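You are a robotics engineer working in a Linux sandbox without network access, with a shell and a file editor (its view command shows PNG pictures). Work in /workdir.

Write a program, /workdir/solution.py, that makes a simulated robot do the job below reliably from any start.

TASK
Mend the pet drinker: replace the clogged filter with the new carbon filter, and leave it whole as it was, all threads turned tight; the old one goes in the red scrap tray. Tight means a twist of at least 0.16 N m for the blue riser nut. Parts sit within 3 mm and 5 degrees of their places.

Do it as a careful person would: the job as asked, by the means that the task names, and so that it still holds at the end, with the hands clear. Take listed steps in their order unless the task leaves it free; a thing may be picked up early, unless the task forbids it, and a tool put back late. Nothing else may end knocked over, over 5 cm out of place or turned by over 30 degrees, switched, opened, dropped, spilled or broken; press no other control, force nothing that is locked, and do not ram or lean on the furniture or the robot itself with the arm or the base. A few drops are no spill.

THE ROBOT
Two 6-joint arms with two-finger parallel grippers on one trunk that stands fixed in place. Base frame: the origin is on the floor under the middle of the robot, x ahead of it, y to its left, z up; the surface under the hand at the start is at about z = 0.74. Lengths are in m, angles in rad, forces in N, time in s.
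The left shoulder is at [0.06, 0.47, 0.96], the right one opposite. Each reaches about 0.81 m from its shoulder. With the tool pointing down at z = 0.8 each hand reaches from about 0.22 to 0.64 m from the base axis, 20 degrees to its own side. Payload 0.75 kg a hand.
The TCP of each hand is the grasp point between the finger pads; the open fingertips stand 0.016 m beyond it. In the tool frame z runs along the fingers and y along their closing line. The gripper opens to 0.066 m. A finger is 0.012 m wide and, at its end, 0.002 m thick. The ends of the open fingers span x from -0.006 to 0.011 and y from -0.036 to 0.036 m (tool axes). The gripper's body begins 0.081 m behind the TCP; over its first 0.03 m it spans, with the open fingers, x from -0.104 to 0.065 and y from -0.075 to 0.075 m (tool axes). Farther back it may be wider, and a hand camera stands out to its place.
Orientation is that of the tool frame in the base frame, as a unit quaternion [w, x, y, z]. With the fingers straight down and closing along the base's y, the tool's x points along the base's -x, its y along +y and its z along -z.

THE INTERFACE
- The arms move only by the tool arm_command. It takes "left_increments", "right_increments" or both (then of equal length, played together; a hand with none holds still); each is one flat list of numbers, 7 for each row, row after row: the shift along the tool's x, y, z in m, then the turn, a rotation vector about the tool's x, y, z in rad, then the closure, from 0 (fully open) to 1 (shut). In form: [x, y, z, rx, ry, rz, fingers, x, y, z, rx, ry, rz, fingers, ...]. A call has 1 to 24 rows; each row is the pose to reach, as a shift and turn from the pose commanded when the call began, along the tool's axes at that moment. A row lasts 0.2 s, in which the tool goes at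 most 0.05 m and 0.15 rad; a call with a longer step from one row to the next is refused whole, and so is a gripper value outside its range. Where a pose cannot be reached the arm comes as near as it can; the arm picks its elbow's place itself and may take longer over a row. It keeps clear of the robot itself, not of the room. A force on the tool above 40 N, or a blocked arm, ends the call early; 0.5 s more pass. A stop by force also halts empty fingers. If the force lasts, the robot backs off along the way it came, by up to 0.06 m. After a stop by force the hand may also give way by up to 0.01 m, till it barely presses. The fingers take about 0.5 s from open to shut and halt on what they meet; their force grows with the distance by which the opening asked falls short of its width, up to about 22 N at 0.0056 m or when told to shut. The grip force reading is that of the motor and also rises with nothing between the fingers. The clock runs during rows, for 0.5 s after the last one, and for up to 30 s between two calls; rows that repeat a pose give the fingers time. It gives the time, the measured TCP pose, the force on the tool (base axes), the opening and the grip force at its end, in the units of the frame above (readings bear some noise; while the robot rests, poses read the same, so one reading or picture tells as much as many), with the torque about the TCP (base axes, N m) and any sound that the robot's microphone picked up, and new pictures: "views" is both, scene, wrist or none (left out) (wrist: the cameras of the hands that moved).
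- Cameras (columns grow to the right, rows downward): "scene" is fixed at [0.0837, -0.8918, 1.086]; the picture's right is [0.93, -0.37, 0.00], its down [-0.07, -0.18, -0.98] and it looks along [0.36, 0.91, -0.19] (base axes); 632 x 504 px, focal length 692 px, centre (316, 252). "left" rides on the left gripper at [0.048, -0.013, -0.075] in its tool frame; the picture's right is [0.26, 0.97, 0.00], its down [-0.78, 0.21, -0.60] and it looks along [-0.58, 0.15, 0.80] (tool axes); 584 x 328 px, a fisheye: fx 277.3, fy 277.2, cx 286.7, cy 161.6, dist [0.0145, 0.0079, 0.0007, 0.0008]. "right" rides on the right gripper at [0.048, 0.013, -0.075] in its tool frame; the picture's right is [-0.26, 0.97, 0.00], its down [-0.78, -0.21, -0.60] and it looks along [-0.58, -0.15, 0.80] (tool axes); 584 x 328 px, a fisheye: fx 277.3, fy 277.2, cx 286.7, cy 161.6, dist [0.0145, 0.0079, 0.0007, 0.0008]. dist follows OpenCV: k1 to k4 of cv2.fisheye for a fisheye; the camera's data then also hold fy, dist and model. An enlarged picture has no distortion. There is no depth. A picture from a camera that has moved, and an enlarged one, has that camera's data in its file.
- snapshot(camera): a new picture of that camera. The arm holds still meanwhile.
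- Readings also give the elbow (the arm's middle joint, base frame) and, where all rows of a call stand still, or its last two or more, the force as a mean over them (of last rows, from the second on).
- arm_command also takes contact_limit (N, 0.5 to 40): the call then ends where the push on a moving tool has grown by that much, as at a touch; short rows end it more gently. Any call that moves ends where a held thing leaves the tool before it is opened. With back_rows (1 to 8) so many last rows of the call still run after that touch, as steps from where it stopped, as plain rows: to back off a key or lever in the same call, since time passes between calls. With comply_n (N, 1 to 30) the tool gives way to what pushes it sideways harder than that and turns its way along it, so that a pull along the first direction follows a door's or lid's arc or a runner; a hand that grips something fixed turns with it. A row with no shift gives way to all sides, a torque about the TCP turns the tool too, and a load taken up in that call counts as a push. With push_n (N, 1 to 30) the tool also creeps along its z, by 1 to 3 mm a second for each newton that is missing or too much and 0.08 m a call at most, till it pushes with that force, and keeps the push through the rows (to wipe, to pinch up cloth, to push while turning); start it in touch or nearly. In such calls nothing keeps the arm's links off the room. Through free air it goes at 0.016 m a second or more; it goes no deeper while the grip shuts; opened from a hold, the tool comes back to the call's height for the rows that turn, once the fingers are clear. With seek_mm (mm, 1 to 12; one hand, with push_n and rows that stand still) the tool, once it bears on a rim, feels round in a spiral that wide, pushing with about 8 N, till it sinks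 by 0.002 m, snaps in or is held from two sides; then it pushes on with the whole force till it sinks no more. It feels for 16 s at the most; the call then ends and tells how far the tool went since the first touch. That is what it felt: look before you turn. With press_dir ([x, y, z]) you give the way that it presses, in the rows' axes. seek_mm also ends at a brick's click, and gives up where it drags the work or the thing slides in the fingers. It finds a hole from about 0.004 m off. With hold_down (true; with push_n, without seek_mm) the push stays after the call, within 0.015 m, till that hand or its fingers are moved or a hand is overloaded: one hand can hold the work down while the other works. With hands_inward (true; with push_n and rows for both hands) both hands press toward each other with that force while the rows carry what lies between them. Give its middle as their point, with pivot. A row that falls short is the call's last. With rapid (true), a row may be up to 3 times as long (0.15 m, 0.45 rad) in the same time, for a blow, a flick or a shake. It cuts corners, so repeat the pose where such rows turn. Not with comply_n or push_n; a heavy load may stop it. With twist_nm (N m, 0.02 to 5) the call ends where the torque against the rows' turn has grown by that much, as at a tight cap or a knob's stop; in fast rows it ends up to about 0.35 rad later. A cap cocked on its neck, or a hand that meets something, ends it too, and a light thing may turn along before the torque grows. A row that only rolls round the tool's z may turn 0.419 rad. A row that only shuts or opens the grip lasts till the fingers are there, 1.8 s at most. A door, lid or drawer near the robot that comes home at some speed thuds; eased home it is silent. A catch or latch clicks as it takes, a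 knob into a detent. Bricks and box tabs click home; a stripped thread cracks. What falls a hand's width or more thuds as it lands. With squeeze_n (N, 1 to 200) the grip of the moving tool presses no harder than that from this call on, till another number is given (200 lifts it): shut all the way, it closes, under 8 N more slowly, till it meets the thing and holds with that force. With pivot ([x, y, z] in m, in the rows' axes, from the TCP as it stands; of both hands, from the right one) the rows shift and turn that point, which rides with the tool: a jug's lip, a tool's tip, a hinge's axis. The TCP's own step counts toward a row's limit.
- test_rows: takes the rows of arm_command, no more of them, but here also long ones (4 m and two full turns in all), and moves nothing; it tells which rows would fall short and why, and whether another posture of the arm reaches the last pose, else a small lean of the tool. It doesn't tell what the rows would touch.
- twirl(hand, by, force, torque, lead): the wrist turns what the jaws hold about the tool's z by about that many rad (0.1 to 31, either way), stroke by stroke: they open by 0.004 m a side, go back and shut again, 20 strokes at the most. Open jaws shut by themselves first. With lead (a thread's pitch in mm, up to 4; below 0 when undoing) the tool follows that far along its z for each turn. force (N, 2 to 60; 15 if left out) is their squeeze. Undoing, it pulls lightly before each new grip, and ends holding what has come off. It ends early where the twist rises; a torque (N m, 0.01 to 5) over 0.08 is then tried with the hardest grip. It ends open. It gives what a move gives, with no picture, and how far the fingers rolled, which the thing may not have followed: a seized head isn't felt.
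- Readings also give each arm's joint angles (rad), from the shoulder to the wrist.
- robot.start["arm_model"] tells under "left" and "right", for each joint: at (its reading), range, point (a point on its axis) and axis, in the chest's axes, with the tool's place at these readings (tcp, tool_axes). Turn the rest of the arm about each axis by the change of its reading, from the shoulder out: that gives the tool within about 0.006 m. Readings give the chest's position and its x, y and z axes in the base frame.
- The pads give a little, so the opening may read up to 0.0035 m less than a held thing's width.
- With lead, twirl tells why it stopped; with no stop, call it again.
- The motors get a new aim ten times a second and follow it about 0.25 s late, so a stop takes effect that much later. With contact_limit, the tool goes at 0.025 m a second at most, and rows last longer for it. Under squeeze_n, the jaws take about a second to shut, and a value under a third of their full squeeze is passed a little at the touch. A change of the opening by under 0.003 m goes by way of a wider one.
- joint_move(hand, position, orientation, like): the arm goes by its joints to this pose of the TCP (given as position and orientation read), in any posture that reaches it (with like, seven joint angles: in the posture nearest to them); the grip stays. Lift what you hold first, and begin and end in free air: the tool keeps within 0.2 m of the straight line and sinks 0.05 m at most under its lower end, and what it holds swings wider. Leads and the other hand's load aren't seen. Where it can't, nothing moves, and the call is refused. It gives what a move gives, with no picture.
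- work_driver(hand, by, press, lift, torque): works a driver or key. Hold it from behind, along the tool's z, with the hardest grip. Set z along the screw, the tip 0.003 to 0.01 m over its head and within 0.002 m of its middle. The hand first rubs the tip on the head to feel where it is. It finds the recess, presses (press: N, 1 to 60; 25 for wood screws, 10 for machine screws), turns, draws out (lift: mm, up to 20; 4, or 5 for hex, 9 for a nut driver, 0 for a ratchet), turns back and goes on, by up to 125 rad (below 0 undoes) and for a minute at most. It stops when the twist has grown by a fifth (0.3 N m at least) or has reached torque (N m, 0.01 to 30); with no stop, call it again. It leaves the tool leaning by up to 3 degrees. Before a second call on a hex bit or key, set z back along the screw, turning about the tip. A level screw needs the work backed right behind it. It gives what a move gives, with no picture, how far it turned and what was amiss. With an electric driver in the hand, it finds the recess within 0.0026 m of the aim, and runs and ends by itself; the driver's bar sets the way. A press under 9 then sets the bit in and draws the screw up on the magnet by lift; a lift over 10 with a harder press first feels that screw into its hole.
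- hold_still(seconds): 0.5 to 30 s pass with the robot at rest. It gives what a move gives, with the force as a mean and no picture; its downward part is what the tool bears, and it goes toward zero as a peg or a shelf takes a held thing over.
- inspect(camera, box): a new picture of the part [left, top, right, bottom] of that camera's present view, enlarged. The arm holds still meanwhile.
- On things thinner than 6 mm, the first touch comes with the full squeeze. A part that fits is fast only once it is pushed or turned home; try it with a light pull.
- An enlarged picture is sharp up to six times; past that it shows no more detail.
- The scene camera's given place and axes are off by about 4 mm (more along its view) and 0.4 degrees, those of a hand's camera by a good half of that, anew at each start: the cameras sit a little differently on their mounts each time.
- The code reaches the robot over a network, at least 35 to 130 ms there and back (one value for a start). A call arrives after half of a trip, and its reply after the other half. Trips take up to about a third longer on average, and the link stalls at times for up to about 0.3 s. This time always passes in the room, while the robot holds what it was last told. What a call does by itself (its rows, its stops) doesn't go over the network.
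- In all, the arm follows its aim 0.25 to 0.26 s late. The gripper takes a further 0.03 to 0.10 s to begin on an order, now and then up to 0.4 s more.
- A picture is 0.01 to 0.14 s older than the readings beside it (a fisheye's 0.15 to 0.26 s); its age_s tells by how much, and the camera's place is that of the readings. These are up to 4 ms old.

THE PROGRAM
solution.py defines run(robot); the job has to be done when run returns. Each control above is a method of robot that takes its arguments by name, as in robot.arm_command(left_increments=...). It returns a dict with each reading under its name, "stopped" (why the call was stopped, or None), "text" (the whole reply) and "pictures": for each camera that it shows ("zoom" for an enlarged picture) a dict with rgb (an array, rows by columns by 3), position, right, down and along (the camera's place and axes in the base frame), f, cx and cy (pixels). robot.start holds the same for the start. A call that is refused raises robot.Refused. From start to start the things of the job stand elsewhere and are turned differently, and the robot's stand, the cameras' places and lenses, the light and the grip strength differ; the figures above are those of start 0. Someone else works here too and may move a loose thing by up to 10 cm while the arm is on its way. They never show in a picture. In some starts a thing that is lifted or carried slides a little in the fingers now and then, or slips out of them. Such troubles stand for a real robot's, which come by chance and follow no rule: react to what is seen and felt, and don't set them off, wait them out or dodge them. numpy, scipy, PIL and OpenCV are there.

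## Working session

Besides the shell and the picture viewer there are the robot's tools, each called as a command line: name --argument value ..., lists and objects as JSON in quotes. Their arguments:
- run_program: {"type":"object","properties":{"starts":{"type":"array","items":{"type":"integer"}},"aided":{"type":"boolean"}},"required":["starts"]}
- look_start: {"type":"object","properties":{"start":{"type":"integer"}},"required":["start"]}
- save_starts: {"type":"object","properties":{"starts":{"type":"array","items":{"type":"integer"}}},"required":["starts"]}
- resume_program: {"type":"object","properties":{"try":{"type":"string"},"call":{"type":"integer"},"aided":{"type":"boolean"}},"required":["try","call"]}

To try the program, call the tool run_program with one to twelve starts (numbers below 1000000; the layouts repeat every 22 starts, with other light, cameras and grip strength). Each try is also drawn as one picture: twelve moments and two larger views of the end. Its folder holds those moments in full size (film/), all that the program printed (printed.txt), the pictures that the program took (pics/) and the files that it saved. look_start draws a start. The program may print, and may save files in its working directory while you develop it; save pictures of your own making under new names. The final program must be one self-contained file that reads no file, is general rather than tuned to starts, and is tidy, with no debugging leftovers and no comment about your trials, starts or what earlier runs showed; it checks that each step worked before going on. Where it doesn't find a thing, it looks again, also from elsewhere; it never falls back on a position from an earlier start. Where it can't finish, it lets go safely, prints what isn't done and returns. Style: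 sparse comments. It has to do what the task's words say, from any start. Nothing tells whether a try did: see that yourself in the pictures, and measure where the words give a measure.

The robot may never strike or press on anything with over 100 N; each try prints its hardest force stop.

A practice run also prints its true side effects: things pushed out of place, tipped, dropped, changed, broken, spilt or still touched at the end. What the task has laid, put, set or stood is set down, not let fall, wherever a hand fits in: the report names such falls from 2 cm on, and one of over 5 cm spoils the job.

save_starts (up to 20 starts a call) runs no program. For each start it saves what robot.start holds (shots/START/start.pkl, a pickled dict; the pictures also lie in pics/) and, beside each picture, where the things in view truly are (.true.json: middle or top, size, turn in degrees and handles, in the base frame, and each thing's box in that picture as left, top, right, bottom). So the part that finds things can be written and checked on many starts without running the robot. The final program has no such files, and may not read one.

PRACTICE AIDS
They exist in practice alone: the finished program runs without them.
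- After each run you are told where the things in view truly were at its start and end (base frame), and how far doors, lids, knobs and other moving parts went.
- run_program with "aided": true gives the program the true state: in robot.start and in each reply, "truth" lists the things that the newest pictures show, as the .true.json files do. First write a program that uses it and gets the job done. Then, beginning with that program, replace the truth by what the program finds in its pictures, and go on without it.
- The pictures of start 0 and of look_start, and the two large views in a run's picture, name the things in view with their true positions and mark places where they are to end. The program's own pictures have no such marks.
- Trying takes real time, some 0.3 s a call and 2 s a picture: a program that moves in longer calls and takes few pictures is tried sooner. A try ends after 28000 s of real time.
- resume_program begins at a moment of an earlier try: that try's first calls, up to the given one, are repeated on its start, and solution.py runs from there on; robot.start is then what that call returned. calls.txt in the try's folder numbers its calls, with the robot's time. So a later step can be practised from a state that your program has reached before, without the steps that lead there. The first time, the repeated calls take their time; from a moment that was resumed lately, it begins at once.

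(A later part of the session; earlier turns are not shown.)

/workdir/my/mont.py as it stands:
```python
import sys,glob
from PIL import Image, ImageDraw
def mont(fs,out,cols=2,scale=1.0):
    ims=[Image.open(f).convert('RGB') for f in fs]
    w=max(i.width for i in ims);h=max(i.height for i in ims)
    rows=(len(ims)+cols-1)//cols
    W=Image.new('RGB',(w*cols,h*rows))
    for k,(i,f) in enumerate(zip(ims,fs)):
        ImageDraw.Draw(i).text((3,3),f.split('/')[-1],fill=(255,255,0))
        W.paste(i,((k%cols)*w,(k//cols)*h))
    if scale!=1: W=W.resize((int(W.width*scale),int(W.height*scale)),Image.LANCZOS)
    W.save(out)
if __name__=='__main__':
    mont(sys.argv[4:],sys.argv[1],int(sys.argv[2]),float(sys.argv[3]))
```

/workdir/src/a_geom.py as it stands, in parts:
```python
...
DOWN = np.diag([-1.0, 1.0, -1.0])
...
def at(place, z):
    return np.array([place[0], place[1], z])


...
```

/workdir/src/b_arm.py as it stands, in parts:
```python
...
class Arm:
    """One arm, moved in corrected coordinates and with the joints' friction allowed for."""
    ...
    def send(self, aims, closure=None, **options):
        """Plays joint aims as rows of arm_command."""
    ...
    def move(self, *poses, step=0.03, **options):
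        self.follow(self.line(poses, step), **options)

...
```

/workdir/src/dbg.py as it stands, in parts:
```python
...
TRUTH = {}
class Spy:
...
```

```bash
cd /workdir; d=$(ls -d runs/*start12 | tail -1); cut -c1-170 $d/printed.txt | head -50; python3 my/mont.py my/a.png 7 .45 $(ls $d/pics/*zoom.png | tail -n +4)
```

```text
True [ 47.2 -11.9 -76.7]
tank [431.9  51.4 843. ] [-3.7  2.6 -0. ] [0. 0. 3.]
  9 cap 5 [-0.7 -0.5 -1.5] t14 [ 0.2 -0.5  0.7] [-0.1 -0.   0.1] op 46.0 F [-0.7, 0.9, -1.7] play [ 4.7 14.5  3.8  1.8  3.9  6. ]
   [11 arm_command] None heard: pop
 11 lifted         t17 [-1.2  1.1 -4.2] [0. 0. 0.] op 20.8 F [-4.8, 5.8, -1.4] play [ 4.7 14.5  3.8  1.8  3.9  7.4]
 15 down           t22 [ 0.9 -0.9  1.9] [-0.3 -0.2 -0.3] op 20.8 F [0.6, -0.2, 7.0] play [ 4.7 14.5  3.8  1.8  3.9  7.4]
([0.27, 0.147, 0.757], -88.0, 0)
([0.431, 0.049, 0.822], -90.0, 0)
 27 leaf 6 [ 2.  -2.1  2.9] t34 [-0.8 -0.1  0.4] [ 0.   0.2 -0.1] op 39.7 F [0.3, -0.7, 1.4] play [ 3.8 16.4  5.   1.9  1.   5.1]
 29 lifted         t38 [-2.6  1.8 -3.2] [0. 0. 0.] op 22.7 F [-5.6, 5.5, -0.8] play [ 3.8 16.4  5.   1.9  1.   5.1]
 33 down           t43 [ 1.1 -1.4  0.1] [-0.2 -0.3  0.1] op 22.7 F [-0.4, 0.1, 7.8] play [ 3.8 16.4  5.   1.9  1.   3.6]
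([0.284, 0.207, 0.756], -92.0, 0)
([0.431, 0.049, 0.822], -90.0, 0)
dish [-0.7 -2.7  0.1] 0.3717337757013116 ([0.431, 0.049, 0.866], -90.0, 0) ([0.431, 0.049, 0.822], -90.0, 0)
 48 nut 6 [-1.3 -0.8 -1.7] t60 [-0.7 -0.3  2. ] [-0.3  0.2  0.1] op 53.0 F [0.3, -0.1, -1.9] play [ 3.8 18.4  2.3  1.8  1.   4.8]
 49 gripped        t62 [-0.5  1.3  2.4] [0.  0.5 0.2] op 32.7 F [-2.0, 2.0, -3.6] play [ 3.8 18.4  2.3  1.8  1.   4.8]
 50 rolled         t66 [0.7 2.  4.1] [0. 0. 0.] op 32.7 F [1.9, -1.7, -0.4] play [ 3.8 18.4  2.3  1.8  1.   4.8]
[ 0.9  0.9  0.8 -0.1  1.5  2.8] [0.11, -0.12, -0.09]
dish [-0.5 -1.8  0.3] 0.16286682330790908 ([0.431, 0.049, 0.868], -135.0, 0) ([0.431, 0.049, 0.822], -90.0, 0)
 59 nut            t78 [ 0.  -1.1  2. ] [ 0.   0.  -0.2] op 49.8 F [1.0, -1.8, -2.0] play [ 3.8 15.4  3.3  1.   1.   4.6]
 60 gripped        t79 [ 0.4 -0.6  3.4] [-0.  -0.1 -0.1] op 32.0 F [-0.5, 1.4, -1.8] play [ 3.8 15.4  3.3  1.   1.   4.6]
 61 rolled         t83 [ 0.4 -0.5  5. ] [0. 0. 0.] op 32.0 F [1.7, -1.3, -0.3] play [ 3.8 15.4  3.3  1.   1.   4.6]
[ 0.9  0.9  0.8 -0.1  1.5  2.8] [0.16, -0.11, -0.07]
dish [-0.9 -1.1  0.2] 0.11996864605198282 ([0.431, 0.049, 0.87], 180.0, 0) ([0.431, 0.049, 0.822], -90.0, 0)
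 70 nut            t95 [-0.1  0.1 -1. ] [ 0.1  0.1 -0.2] op 49.8 F [1.0, -0.8, 2.0] play [ 4.1 15.8  4.2  1.2  1.1  6.6]
 71 gripped        t96 [-0.4 -0.3 -1.1] [ 0.1  0.1 -0. ] op 32.8 F [1.1, 0.6, 2.0] play [ 4.1 15.8  4.2  1.2  1.1  6.6]
 72 rolled         t101 [0.8 1.1 0.7] [0. 0. 0.] op 32.8 F [-0.7, 0.8, 6.9] play [ 4.1 15.8  4.2  1.2  1.1  6.6]
[ 0.9  0.9  0.8 -0.1  1.5  2.8] [-0.13, -0.1, -0.06]
dish [-0.9 -1.1  0.2] None ([0.431, 0.05, 0.872], 134.0, 0) ([0.431, 0.05, 0.822], -89.0, 0)
 81 nut            t112 [-0.5  0.1 -0.1] [ 0.1  0.1 -0.2] op 49.7 F [6.2, -6.6, 0.3] play [ 4.1 15.4  4.2  1.2  1.4  4.7]
 82 gripped        t113 [-0.4  0.2 -0.1] [ 0.1  0.1 -0.2] op 32.0 F [4.8, -5.7, -0.3] play [ 4.1 15.4  4.2  1.2  1.4  4.7]
 83 rolled         t118 [-2.   3.2  2.5] [0. 0. 0.] op 32.3 F [-4.3, 3.8, -3.4] play [ 4.1 15.4  4.2  1.2  1.4  4.7]
[ 0.9  0.9  0.8 -0.1  1.5  2.7] [-0.1, -0.02, -0.09]
dish [-4.5  3.1  0.3] 0.27193924924222734 ([0.427, 0.054, 0.873], 91.0, 0) ([0.427, 0.054, 0.822], -84.0, 0)
 92 nut            t130 [ 0.7 -0.3 -1.7] [ 0.6  0.7 -0.1] op 49.9 F [1.5, -1.8, 1.4] play [ 4.6 16.4  4.2  1.   1.2  5.6]
 93 gripped        t131 [-0.8 -0.1 -2.6] [ 0.9  1.  -0.5] op 32.7 F [-1.0, 2.1, 2.2] play [ 4.6 16.4  4.2  1.   1.2  5.6]
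 94 rolled         t136 [ 0.4  1.9 -1.5] [0. 0. 0.] op 32.7 F [1.6, -1.1, 9.0] play [ 4.6 16.4  4.2  1.   1.2  5.6]
[ 0.9  0.9  0.8 -0.1  1.5  2.7] [0.07, 0.24, -0.07]
dish [-4.5  3.1  0.3] None ([0.427, 0.055, 0.875], 45.0, 0) ([0.427, 0.055, 0.822], -83.0, 0)
103 nut            t147 [-1.1  0.8  0.7] [1.3 0.8 0.1] op 49.7 F [-0.7, 0.7, -1.8] play [ 4.8 16.4  4.   1.2  3.7  5.5]
104 gripped        t148 [-0.8  0.6  0.8] [1.  0.9 0.3] op 32.3 F [-1.5, 0.8, -0.3] play [ 4.8 16.4  4.   1.2  3.7  5.5]
105 rolled         t153 [-0.6  1.1  3.3] [0. 0. 0.] op 32.1 F [-1.1, 0.6, -3.6] play [ 4.8 16.4  4.   1.2  3.7  5.5]
[ 0.9  0.8  0.8 -0.1  1.5  2.8] [0.04, 0.08, -0.08]
106 lifted         t155 [ -3.3   3.  -19.1] [0. 0. 0.] op 32.1 F [-5.7, 6.1, -12.0] play [ 4.8 16.4  4.   1.2  3.7  5.5]
   [109 arm_command] stopped in row 4 (left hand): the arm was blocked; the commanded pose is now the measured one 
   [111 arm_command] stopped in row 5 (left hand): the force on the tool passed its limit at 40 N (the readings are from after the stop); the commanded pose is now the me
111 down           t163 [ 110.9 -159.9  118.1] [-8.  -3.9 55.3] op 28.9 F [-0.7, -0.3, -3.3] play [ 4.8 16.4  4.   1.2  3.7  5.5]
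([0.299, 0.22, 0.885], 6.0, 52)
([0.382, 0.122, 0.822], -77.0, 0)
   [118 arm_command] stopped in row 3 (left hand): the force on the tool passed its limit at 51 N (the readings are from after the stop); the commanded pose is now the me
```

```bash
cd /workdir; python3 - <<'EOF'
import pickle,numpy as np
np.set_printoptions(precision=0,suppress=True,linewidth=200,formatter={'float':lambda x:'%4.0f'%x})
J=pickle.load(open('runs/009_start12/jlog.pkl','rb'))
for n,before,last,q,way,pway,aim,play in J[:48]:
    print('%3d'%n,'want',(last-before)*1e3,'got',(q-before)*1e3,'aim-q',(aim-q)*1e3)
EOF
python3 my/mont.py my/a.png 4 .6 $(ls runs/009_start12/pics/*zoom.png | sed -n '8,15p')
```

```text
  1 want [-324 -627  419   -2  189 -322] got [-336 -644  426    1  187 -333] aim-q [   7    5    0   -5    4    7]
  2 want [ -68  404 -510  -77   96  -68] got [ -70  413 -522  -72  105  -66] aim-q [  -3    3   19   -3  -11   -6]
  4 want [   4   -8  130   -4 -121    9] got [   6   -1  124   -1 -117    3] aim-q [   3  -19   13   -5   -6   10]
  5 want [  -1   -2   -1   -2    2    7] got [   0   -7    2   -4   -9    7] aim-q [  -5   -8  -10    0   13    6]
  6 want [   0    2    3    0    5   -3] got [  -2    3    7   -2   12    0] aim-q [  -3   13    4    0   -3   -8]
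  7 want [   0   -3   -4    1   -8    0] got [   2    2  -11    2   -8    0] aim-q [  -5  -18   -1    1   -4   -6]
  8 want [   0    0    1    0    5   -2] got [   0   -2    7    0    3   -7] aim-q [  -5  -13    0    1    6   -1]
  9 want [   0   -1   -1    0   -1    7] got [  -2    0   -5    2   -2    7] aim-q [  -3  -16   -1   -1   -3    6]
 11 want [   0    4 -135    0  129  -11] got [   0   -5 -107    0  115   -5] aim-q [  -3   24  -32    1   17  -12]
 14 want [ 149 -355 1289  -29 -921  221] got [ 150 -361 1280  -38 -927  232] aim-q [   4   21   13    7    2   -4]
 17 want [   0 -103  -11   11  113   -9] got [   0 -108   -7   12  124  -16] aim-q [   5  -10   -8    1   -7   -1]
 19 want [-150  458 -1321   20  838 -218] got [-154  476 -1335   21  850 -218] aim-q [  -1   -3    9    1  -10   -6]
 21 want [   4  -25  181   -1 -171   13] got [   4  -19  159    0 -164   14] aim-q [   4  -20   27   -3  -10    5]
 22 want [   0    2    5    0    8   -2] got [   0    0   19    0   -4   -7] aim-q [   4   18   -9   -2   14   -1]
 23 want [   1   -3   -2    0    2    7] got [   0   -7    0   -2    5    9] aim-q [   5  -12   -7    0    0    3]
 24 want [   0    2    1    0   -6   -3] got [   2    2   11    0  -19    0] aim-q [   2   16   -4    0    9   -7]
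 25 want [   0   -2   -2    0    5   -2] got [   0    0   -7    4   19   -2] aim-q [   2  -19   -0   -4  -11   -5]
 26 want [  -1    0    0   -1   -7   -2] got [   0   -7   -2   -2  -19   -3] aim-q [  -5   -9   -2   -1   11   -3]
 27 want [  -1    5    5    0    8    2] got [   0    5    2    2   12    0] aim-q [  -5   16    8   -3   -3    7]
 29 want [   0    3 -163   -1  158  -13] got [  -1   -4 -141    0  151  -15] aim-q [  -4   23  -27   -3    8   -3]
 32 want [  15 -487 1510  -49 -1027  128] got [  15 -492 1503  -52 -1026  138] aim-q [   4   22   12    1   -2   -4]
 35 want [   0  -98   -9   17  112  -22] got [  -1 -112    0   12  101  -10] aim-q [  -4   -3  -14    7   12  -15]
 37 want [ -15  589 -1538   41  959 -120] got [  -9  625 -1564   42  979 -124] aim-q [ -10  -20   20    2  -17   -1]
 40 want [  -3  -55  191   -4 -164    8] got [  -7  -55  174   -4 -157    4] aim-q [  -2  -16   24   -3   -9    9]
 42 want [   7   21   67    0  -77   12] got [  12   18   83   -5  -92   14] aim-q [   0   20  -10    2   12    4]
 43 want [  -3   -2   -2    1    2    1] got [  -1    0  -18    0   19    5] aim-q [  -6  -19    9    4  -14    2]
 44 want [  -2    4    3    1   -5   -3] got [  -2    7    7    2  -18   -7] aim-q [  -4   14    1    2   12   -2]
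 45 want [  -1   -4   -2    0    9    0] got [  -5   -4   -3    3   23   -7] aim-q [  -1  -18   -3   -1  -13    2]
 46 want [   3    0   -1    2   -9    6] got [   7   -1   -2   -2   -9    7] aim-q [  -0  -17   -3    7   -1    4]
 47 want [  -4    3    2   -1   -2    1] got [  -2    0    9   -5  -14    0] aim-q [  -5   20   -3    1   11    6]
 48 want [   0   -2   -1    2    7    0] got [  -2   -2   -9   12   18    0] aim-q [  -2  -18    4   -7  -10    5]
 54 want [   2    8    7    0   -7    3] got [   0    7    9    1  -17    0] aim-q [   6   20    1    2    9    7]
 55 want [   2    0    0   -2    7    4] got [   0   12   -2   -7   22    9] aim-q [   6    6    4    3  -14   -1]
 56 want [   3   -7   -7    0   -7   -3] got [   3  -12    0    0  -21   -4] aim-q [   4  -13   -9   -1   13   -4]
 57 want [   0    0    1    0    5    0] got [   0    0   -1    0   16    0] aim-q [   4  -17    5   -1  -10   -5]
 58 want [   0    2    0    0   -8    0] got [   0   12    0    0  -10    0] aim-q [   4    7    3   -1    1   -5]
 59 want [   0   -7   -5    0    8    0] got [   2   -8  -11    2   10   -1] aim-q [   2  -15    3   -3   -1   -4]
 65 want [  -1    6    7    0    4   -1] got [   0    5    6   -2    0   -4] aim-q [  -5   16    4    1    5   -2]
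 66 want [  -1    0    2    0    4    2] got [   0    7    3    0   12    0] aim-q [  -5    9    3    1   -7    6]
 67 want [  -1   -6   -5    0   -6    5] got [  -2   -5   -2    2  -14    7] aim-q [  -3  -16   -6   -1    7    3]
 68 want [   1   -2    0    0    4   -3] got [   0   -2   -1   -2    4    0] aim-q [   5  -15   -3    1    1   -8]
 69 want [   1    1    2    1    1   -5] got [   0   -2    5    0   -4   -7] aim-q [   5   19    2    2    6   -3]
 70 want [   1    0    0    1    2    4] got [   0    0    2    2    0    0] aim-q [   5   16    2    0    3    9]
 76 want [  -2   -9   -8   -1   -2   -2] got [   0  -18    0   -2   -4   -2] aim-q [  -6   -7  -12   -0    1   -7]
 77 want [  -1    3    2    0   -9   -2] got [  -2   11    4    0   -8    0] aim-q [  -3    8    3   -0   -2   -8]
 78 want [   0   -6   -5    0    3   -2] got [   0   -4  -14   -1   10    0] aim-q [  -3  -16    4    1   -6   -8]
 79 want [   0    2    3    2   -1   -3] got [   0   -1    3    0   -5   -7] aim-q [  -3   18    4    3    3   -3]
 80 want [   0    0    1    1    2    5] got [   0    3    4    1    0   10] aim-q [  -3   12    1    2    3    2]
```

View /workdir/my/a.png

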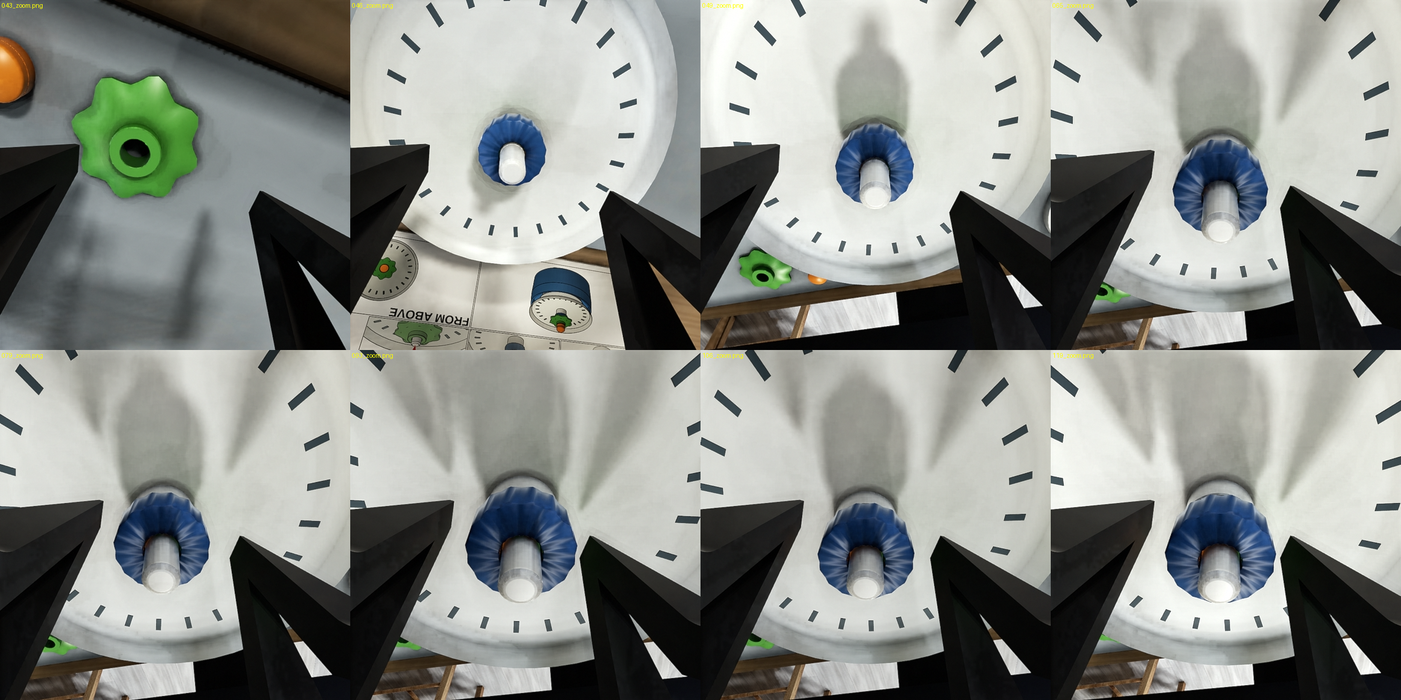

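```bash
cd /workdir; cat > my/e6.py <<'EOF'
def run(robot):
    robot=Spy(robot)
    np.set_printoptions(formatter={'float':lambda x:'%5.1f'%x})
    L=Arm(robot,'left'); c=np.array(TRUTH['pet drinker tank']['centre'])
    for p in (at(c,.94),at(c+[-.05,.2,0],.88)):
        L.move((at(p,.97),DOWN),(p,DOWN)); L.send([L.q.copy()]*3)
        def step(tag,dq):
            q0=L.q.copy(); p0=L.p; R0=L.R; L.send([L.aim+np.array(dq)*1e-3]*2)
            F=np.r_[L.reply['left_ft_force'],L.reply['left_ft_torque']]
            print(tag,'dq',(L.q-q0)*1e3,'aim-q',(L.aim-L.q)*1e3,'dp',(L.p-p0)*1e3)
        for j,a in ((4,5),(1,8),(2,6)):
            for s in (1,1,1,-1,-1,-1,-1,-1,-1,1,1,1):
                dq=np.zeros(6); dq[j]=s*a; step('j%d %+d'%(j,s*a),dq)
EOF
cat src/a_geom.py src/b_arm.py src/c_see.py src/dbg.py my/e6.py > solution.py
```

```text
(no output)
```

run_program --starts '[12]' --aided true

```text
start 12: the program ran to its end; ended at 78 s after 76 calls; force stops 0; side effects: none; picture: runs/010_start12/film.png
truly, at the start (base frame, m): carbon filter middle [0.301, -0.15, 0.76], turned 33.0 degrees; steel hair sieve middle [0.43, 0.052, 0.832], turned -90.0 degrees; white drinking dish middle [0.43, 0.052, 0.851], turned -90.0 degrees; green leaf spout middle [0.43, 0.052, 0.88], turned -90.0 degrees; blue riser nut middle [0.43, 0.052, 0.866], turned -90.0 degrees; orange spout cap middle [0.43, 0.052, 0.896], turned -90.0 degrees; drinker scrap top [0.475, -0.258, 0.753], turned -90.0 degrees; pet drinker tank middle [0.43, 0.052, 0.822], turned -90.0 degrees; grey drinker board middle [0.4, 0.052, 0.744], turned -90.0 degrees; red scrap tray middle [0.475, -0.258, 0.764], turned -90.0 degrees; pet drinker leaflet middle [0.69, 0.052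, 0.873], turned -90.0 degrees
truly, at the end (base frame, m): carbon filter middle [0.301, -0.15, 0.76], turned 33.0 degrees; steel hair sieve middle [0.43, 0.052, 0.832], turned -90.0 degrees; white drinking dish middle [0.43, 0.052, 0.851], turned -90.0 degrees; green leaf spout middle [0.43, 0.052, 0.88], turned -90.0 degrees; blue riser nut middle [0.43, 0.052, 0.866], turned -90.0 degrees; orange spout cap middle [0.43, 0.052, 0.896], turned -90.0 degrees; drinker scrap top [0.475, -0.258, 0.753], turned -90.0 degrees; pet drinker tank middle [0.43, 0.052, 0.822], turned -90.0 degrees; grey drinker board middle [0.4, 0.052, 0.744], turned -90.0 degrees; red scrap tray middle [0.475, -0.258, 0.764], turned -90.0 degrees; pet drinker leaflet middle [0.69, 0.052, 0.873], turned -90.0 degrees; white baking board middle [0.455, 0.052, 0.556], turned -90.0 degrees
 [  0.0   9.0   0.0   0.0  -1.0   0.0] aim-q [ -2.0   8.0   1.0  -2.0  -4.0   0.0] dp [ -0.2   0.2  -3.4]
j1 -8 dq [  0.0   0.0   0.0   2.0   3.0   0.0] aim-q [ -2.0   0.0   1.0  -4.0  -7.0   0.0] dp [ -0.9   0.0   0.2]
j1 -8 dq [  0.0   0.0   0.0   0.0   2.0   0.0] aim-q [ -2.0  -8.0   1.0  -4.0  -9.0   0.0] dp [ -0.2   0.1   0.1]
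j1 -8 dq [  0.0   0.0   0.0   0.0   2.0   0.0] aim-q [ -2.0 -16.0   1.0  -4.0 -11.0   0.0] dp [ -0.4   0.1   0.5]
j1 -8 dq [  0.0 -13.0  -2.0   3.0  -2.0   0.0] aim-q [ -2.0 -11.0   3.0  -7.0  -9.0   0.0] dp [  1.2  -1.3   3.9]
j1 -8 dq [  0.0  -7.0   0.0  -1.0  -2.0   0.0] aim-q [ -2.0 -12.0   3.0  -6.0  -7.0   0.0] dp [  0.9  -0.7   3.4]
j1 -8 dq [  2.0  -8.0   0.0  -2.0  -2.0   0.0] aim-q [ -4.0 -12.0   3.0  -4.0  -5.0   0.0] dp [  1.1  -0.1   3.5]
j1 +8 dq [  0.0   0.0   0.0   0.0  -1.0   0.0] aim-q [ -4.0  -4.0   3.0  -4.0  -4.0   0.0] dp [  0.1  -0.1   0.1]
j1 +8 dq [  0.0  -2.0   0.0   2.0  -2.0   0.0] aim-q [ -4.0   6.0   3.0  -6.0  -2.0   0.0] dp [  0.0  -0.4   0.1]
j1 +8 dq [ -2.0   5.0   2.0  -2.0   0.0   0.0] aim-q [ -2.0   9.0   1.0  -4.0  -2.0   0.0] dp [ -0.2   0.2  -1.7]
j2 +6 dq [  2.0   2.0   0.0   0.0   9.0   0.0] aim-q [ -4.0   7.0   7.0  -4.0 -11.0   0.0] dp [ -1.4   1.2  -1.1]
j2 +6 dq [  0.0   0.0   5.0   0.0  -7.0   0.0] aim-q [ -4.0   7.0   8.0  -4.0  -4.0   0.0] dp [ -0.5   0.2  -1.1]
j2 +6 dq [  0.0   0.0   2.0   2.0   3.0   0.0] aim-q [ -4.0   7.0  12.0  -6.0  -7.0   0.0] dp [ -1.3   0.8  -0.7]
j2 -6 dq [  0.0   2.0   0.0   1.0  -2.0   0.0] aim-q [ -4.0   5.0   6.0  -7.0  -5.0   0.0] dp [ -0.1  -0.2  -0.8]
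j2 -6 dq [  0.0   0.0   0.0   0.0   6.0   0.0] aim-q [ -4.0   5.0   0.0  -7.0 -11.0   0.0] dp [ -0.8   0.2   0.4]
j2 -6 dq [  0.0   0.0   0.0   0.0  -2.0   0.0] aim-q [ -4.0   5.0  -6.0  -7.0  -9.0   0.0] dp [  0.5  -0.3  -0.1]
j2 -6 dq [  0.0   0.0  -4.0   0.0  -5.0   0.0] aim-q [ -4.0   5.0  -8.0  -7.0  -4.0   0.0] dp [  1.4  -0.8   0.5]
j2 -6 dq [  0.0   1.0 -10.0   0.0   5.0   0.0] aim-q [ -4.0   4.0  -4.0  -7.0  -9.0   0.0] dp [  2.1  -1.7   2.6]
j2 -6 dq [  0.0   0.0  -5.0   0.0  -4.0   0.0] aim-q [ -4.0   4.0  -5.0  -7.0  -5.0   0.0] dp [  2.5  -1.5   1.2]
j2 +6 dq [  0.0   0.0   0.0  -5.0   0.0   0.0] aim-q [ -4.0   4.0   1.0  -2.0  -5.0   0.0] dp [  0.5   0.5   0.1]
j2 +6 dq [  0.0   0.0   0.0   5.0   2.0   0.0] aim-q [ -4.0   4.0   7.0  -7.0  -7.0   0.0] dp [ -0.9  -0.6  -0.1]
j2 +6 dq [  0.0   0.0   3.0  -1.0   0.0   0.0] aim-q [ -4.0   4.0  10.0  -6.0  -7.0   0.0] dp [ -0.8   1.1  -0.9]
```

```bash
cd /workdir; d=$(ls -d runs/*start12 | tail -1); head -56 $d/printed.txt
```

```text
j4 +5 dq [  0.0   0.0   0.0   0.0   2.0   0.0] aim-q [  0.0   0.0  -2.0   0.0   1.0   0.0] dp [ -0.2   0.2  -0.1]
j4 +5 dq [  0.0   6.0  -7.0   0.0  19.0   0.0] aim-q [  0.0  -6.0   5.0   0.0 -13.0   0.0] dp [ -1.6   1.7  -0.4]
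j4 +5 dq [  0.0  -2.0   5.0   2.0  -7.0   0.0] aim-q [  0.0  -4.0   0.0  -2.0  -1.0   0.0] dp [  0.2  -0.5  -1.0]
j4 -5 dq [  0.0   2.0  -2.0   0.0   3.0   0.0] aim-q [  0.0  -6.0   2.0  -2.0  -9.0   0.0] dp [ -0.4   0.4   0.0]
j4 -5 dq [  0.0   0.0   0.0   0.0   0.0   0.0] aim-q [  0.0  -6.0   2.0  -2.0 -14.0   0.0] dp [ -0.1  -0.2   0.1]
j4 -5 dq [  0.0   0.0   0.0   0.0 -10.0   0.0] aim-q [  0.0  -6.0   2.0  -2.0  -9.0   0.0] dp [  1.5  -1.4   0.0]
j4 -5 dq [  0.0   0.0  -3.0   0.0   0.0   0.0] aim-q [  0.0  -6.0   5.0  -2.0 -14.0   0.0] dp [  0.2  -0.4   0.4]
j4 -5 dq [  0.0   0.0   1.0   0.0 -14.0   0.0] aim-q [  0.0  -6.0   4.0  -2.0  -5.0   0.0] dp [  1.8  -1.8  -0.2]
j4 -5 dq [  0.0   1.0  -5.0   0.0   5.0   0.0] aim-q [  0.0  -7.0   9.0  -2.0 -15.0   0.0] dp [ -0.2   0.0   0.6]
j4 +5 dq [  0.0  -1.0   2.0   0.0  -3.0   0.0] aim-q [  0.0  -6.0   7.0  -2.0  -7.0   0.0] dp [  0.3  -0.4   0.0]
j4 +5 dq [  0.0   0.0   0.0   0.0   0.0   0.0] aim-q [  0.0  -6.0   7.0  -2.0  -2.0   0.0] dp [ -0.3   0.3  -0.2]
j4 +5 dq [  0.0   0.0   3.0   0.0   1.0   0.0] aim-q [  0.0  -6.0   4.0  -2.0   2.0   0.0] dp [ -0.5   0.6  -0.8]
j1 +8 dq [  0.0   0.0   4.0   0.0   4.0   0.0] aim-q [  0.0   2.0   0.0  -2.0  -2.0   0.0] dp [ -1.3   0.6  -1.4]
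j1 +8 dq [  0.0   5.0   2.0   2.0   0.0   2.0] aim-q [  0.0   5.0  -2.0  -4.0  -2.0  -2.0] dp [  0.0   0.1  -3.0]
j1 +8 dq [  0.0  10.0   0.0  -2.0   0.0  -2.0] aim-q [  0.0   3.0  -2.0  -2.0  -2.0   0.0] dp [  0.0   0.8  -5.3]
j1 -8 dq [  0.0   0.0   3.0   0.0  -7.0   2.0] aim-q [  0.0  -5.0  -5.0  -2.0   5.0  -2.0] dp [  0.3  -0.8  -2.0]
j1 -8 dq [  0.0   2.0  -9.0   0.0  10.0  -2.0] aim-q [  0.0 -15.0   4.0  -2.0  -5.0   0.0] dp [  0.0   0.3   2.6]
j1 -8 dq [  0.0   0.0  -1.0   0.0   4.0   0.0] aim-q [  0.0 -23.0   5.0  -2.0  -9.0   0.0] dp [ -0.4   0.5   0.2]
j1 -8 dq [  0.0   0.0  -6.0  -2.0   7.0   0.0] aim-q [  0.0 -31.0  11.0   0.0 -16.0   0.0] dp [ -0.6   0.3   1.6]
j1 -8 dq [  0.0 -10.0   2.0   0.0  -5.0   2.0] aim-q [  0.0 -29.0   9.0   0.0 -11.0  -2.0] dp [  0.9  -0.8   5.1]
j1 -8 dq [  0.0  -6.0   0.0   0.0   1.0   0.0] aim-q [  0.0 -31.0   9.0   0.0 -12.0  -2.0] dp [ -0.6   0.1   2.8]
j1 +8 dq [  0.0  -7.0   5.0   4.0  -8.0   0.0] aim-q [  0.0 -16.0   4.0  -4.0  -4.0  -2.0] dp [  0.6  -0.8   2.3]
j1 +8 dq [  0.0   0.0   0.0  -4.0   3.0  -2.0] aim-q [  0.0  -8.0   4.0   0.0  -7.0   0.0] dp [  0.3   0.7   0.2]
j1 +8 dq [  0.0   4.0  -3.0   0.0   5.0   2.0] aim-q [  0.0  -4.0   7.0   0.0 -12.0  -2.0] dp [ -0.4   0.6  -1.3]
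j2 +6 dq [  0.0   0.0  10.0   0.0 -14.0   0.0] aim-q [  0.0  -4.0   3.0   0.0   2.0  -2.0] dp [  0.3  -0.7  -2.8]
j2 +6 dq [  0.0   0.0   2.0   2.0   9.0   0.0] aim-q [  0.0  -4.0   7.0  -2.0  -7.0  -2.0] dp [ -1.4   1.0  -0.2]
j2 +6 dq [  0.0   0.0  16.0   0.0 -12.0   0.0] aim-q [  0.0  -4.0  -3.0  -2.0   5.0  -2.0] dp [ -0.2   0.7  -4.3]
j2 -6 dq [  0.0   0.0  -7.0   0.0  14.0   0.0] aim-q [  0.0  -4.0  -2.0  -2.0  -9.0  -2.0] dp [ -0.9   0.9   1.1]
j2 -6 dq [  0.0   2.0  -9.0  -2.0  -2.0   0.0] aim-q [  0.0  -6.0   1.0   0.0  -7.0  -2.0] dp [  1.1  -1.3   2.2]
j2 -6 dq [  0.0   0.0  -2.0   0.0   0.0   0.0] aim-q [  0.0  -6.0  -3.0   0.0  -7.0  -2.0] dp [  0.4  -0.3   0.1]
j2 -6 dq [  0.0   1.0 -17.0   0.0   7.0   0.0] aim-q [  0.0  -7.0   8.0   0.0 -14.0  -2.0] dp [  0.9  -1.0   4.5]
j2 -6 dq [  0.0   0.0   0.0   0.0  -3.0   0.0] aim-q [  0.0  -7.0   2.0   0.0 -11.0  -2.0] dp [  0.6  -0.8   0.1]
j2 -6 dq [  0.0   0.0  -2.0   0.0  -2.0   0.0] aim-q [  0.0  -7.0  -2.0   0.0  -9.0  -2.0] dp [  0.4  -0.3   0.3]
j2 +6 dq [  0.0   0.0   0.0   0.0  -2.0   0.0] aim-q [  0.0  -7.0   4.0   0.0  -7.0  -2.0] dp [  0.1  -0.4   0.0]
j2 +6 dq [  0.0   0.0  11.0   0.0 -12.0   0.0] aim-q [  0.0  -7.0  -1.0   0.0   5.0  -2.0] dp [  0.3  -0.4  -2.5]
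j2 +6 dq [  0.0   0.0   1.0   0.0   5.0   0.0] aim-q [  0.0  -7.0   4.0   0.0   0.0  -2.0] dp [ -0.4   0.6  -0.3]
j4 +5 dq [  0.0   0.0   0.0   0.0   0.0   0.0] aim-q [  0.0  -2.0   0.0  -4.0   1.0   0.0] dp [  0.0  -0.1   0.1]
j4 +5 dq [  0.0   0.0   0.0   0.0   7.0  -2.0] aim-q [  0.0  -2.0   0.0  -4.0  -1.0   2.0] dp [ -1.0   0.5   0.2]
j4 +5 dq [  2.0  -2.0   0.0   2.0   6.0   2.0] aim-q [ -2.0   0.0   0.0  -6.0  -2.0   0.0] dp [ -1.5   0.7  -0.2]
j4 -5 dq [  0.0   0.0   0.0   0.0   2.0   0.0] aim-q [ -2.0   0.0   0.0  -6.0  -9.0   0.0] dp [ -0.1   0.1   0.1]
j4 -5 dq [  0.0   0.0   0.0  -2.0 -10.0   0.0] aim-q [ -2.0   0.0   0.0  -4.0  -4.0   0.0] dp [  1.8  -1.3   0.4]
j4 -5 dq [  0.0   0.0   0.0   0.0  -2.0   0.0] aim-q [ -2.0   0.0   0.0  -4.0  -7.0   0.0] dp [  0.0  -0.1   0.0]
j4 -5 dq [  0.0   0.0  -1.0   0.0   0.0   0.0] aim-q [ -2.0   0.0   1.0  -4.0 -12.0   0.0] dp [  0.3  -0.2   0.1]
j4 -5 dq [  0.0   0.0   0.0   0.0 -10.0   0.0] aim-q [ -2.0   0.0   1.0  -4.0  -7.0   0.0] dp [  1.6  -1.4   0.1]
j4 -5 dq [  0.0   0.0   0.0   0.0   0.0   0.0] aim-q [ -2.0   0.0   1.0  -4.0 -12.0   0.0] dp [  0.0  -0.1   0.0]
j4 +5 dq [  0.0   0.0   0.0   0.0   0.0   0.0] aim-q [ -2.0   0.0   1.0  -4.0  -7.0   0.0] dp [  0.1  -0.1   0.1]
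j4 +5 dq [  0.0   0.0   0.0   0.0   0.0   0.0] aim-q [ -2.0   0.0   1.0  -4.0  -2.0   0.0] dp [  0.0   0.0   0.0]
j4 +5 dq [  0.0   0.0   0.0   0.0   7.0   0.0] aim-q [ -2.0   0.0   1.0  -4.0  -4.0   0.0] dp [ -0.6   0.9  -0.2]
j1 +8 dq [  0.0   0.0   0.0   0.0   3.0   0.0] aim-q [ -2.0   8.0   1.0  -4.0  -7.0   0.0] dp [ -0.8   0.5   0.1]
j1 +8 dq [  0.0   7.0   0.0  -2.0  -2.0   0.0] aim-q [ -2.0   9.0   1.0  -2.0  -5.0   0.0] dp [ -0.1   0.4  -2.8]
j1 +8 dq [  0.0   9.0   0.0   0.0  -1.0   0.0] aim-q [ -2.0   8.0   1.0  -2.0  -4.0   0.0] dp [ -0.2   0.2  -3.4]
j1 -8 dq [  0.0   0.0   0.0   2.0   3.0   0.0] aim-q [ -2.0   0.0   1.0  -4.0  -7.0   0.0] dp [ -0.9   0.0   0.2]
j1 -8 dq [  0.0   0.0   0.0   0.0   2.0   0.0] aim-q [ -2.0  -8.0   1.0  -4.0  -9.0   0.0] dp [ -0.2   0.1   0.1]
j1 -8 dq [  0.0   0.0   0.0   0.0   2.0   0.0] aim-q [ -2.0 -16.0   1.0  -4.0 -11.0   0.0] dp [ -0.4   0.1   0.5]
j1 -8 dq [  0.0 -13.0  -2.0   3.0  -2.0   0.0] aim-q [ -2.0 -11.0   3.0  -7.0  -9.0   0.0] dp [  1.2  -1.3   3.9]
j1 -8 dq [  0.0  -7.0   0.0  -1.0  -2.0   0.0] aim-q [ -2.0 -12.0   3.0  -6.0  -7.0   0.0] dp [  0.9  -0.7   3.4]
```

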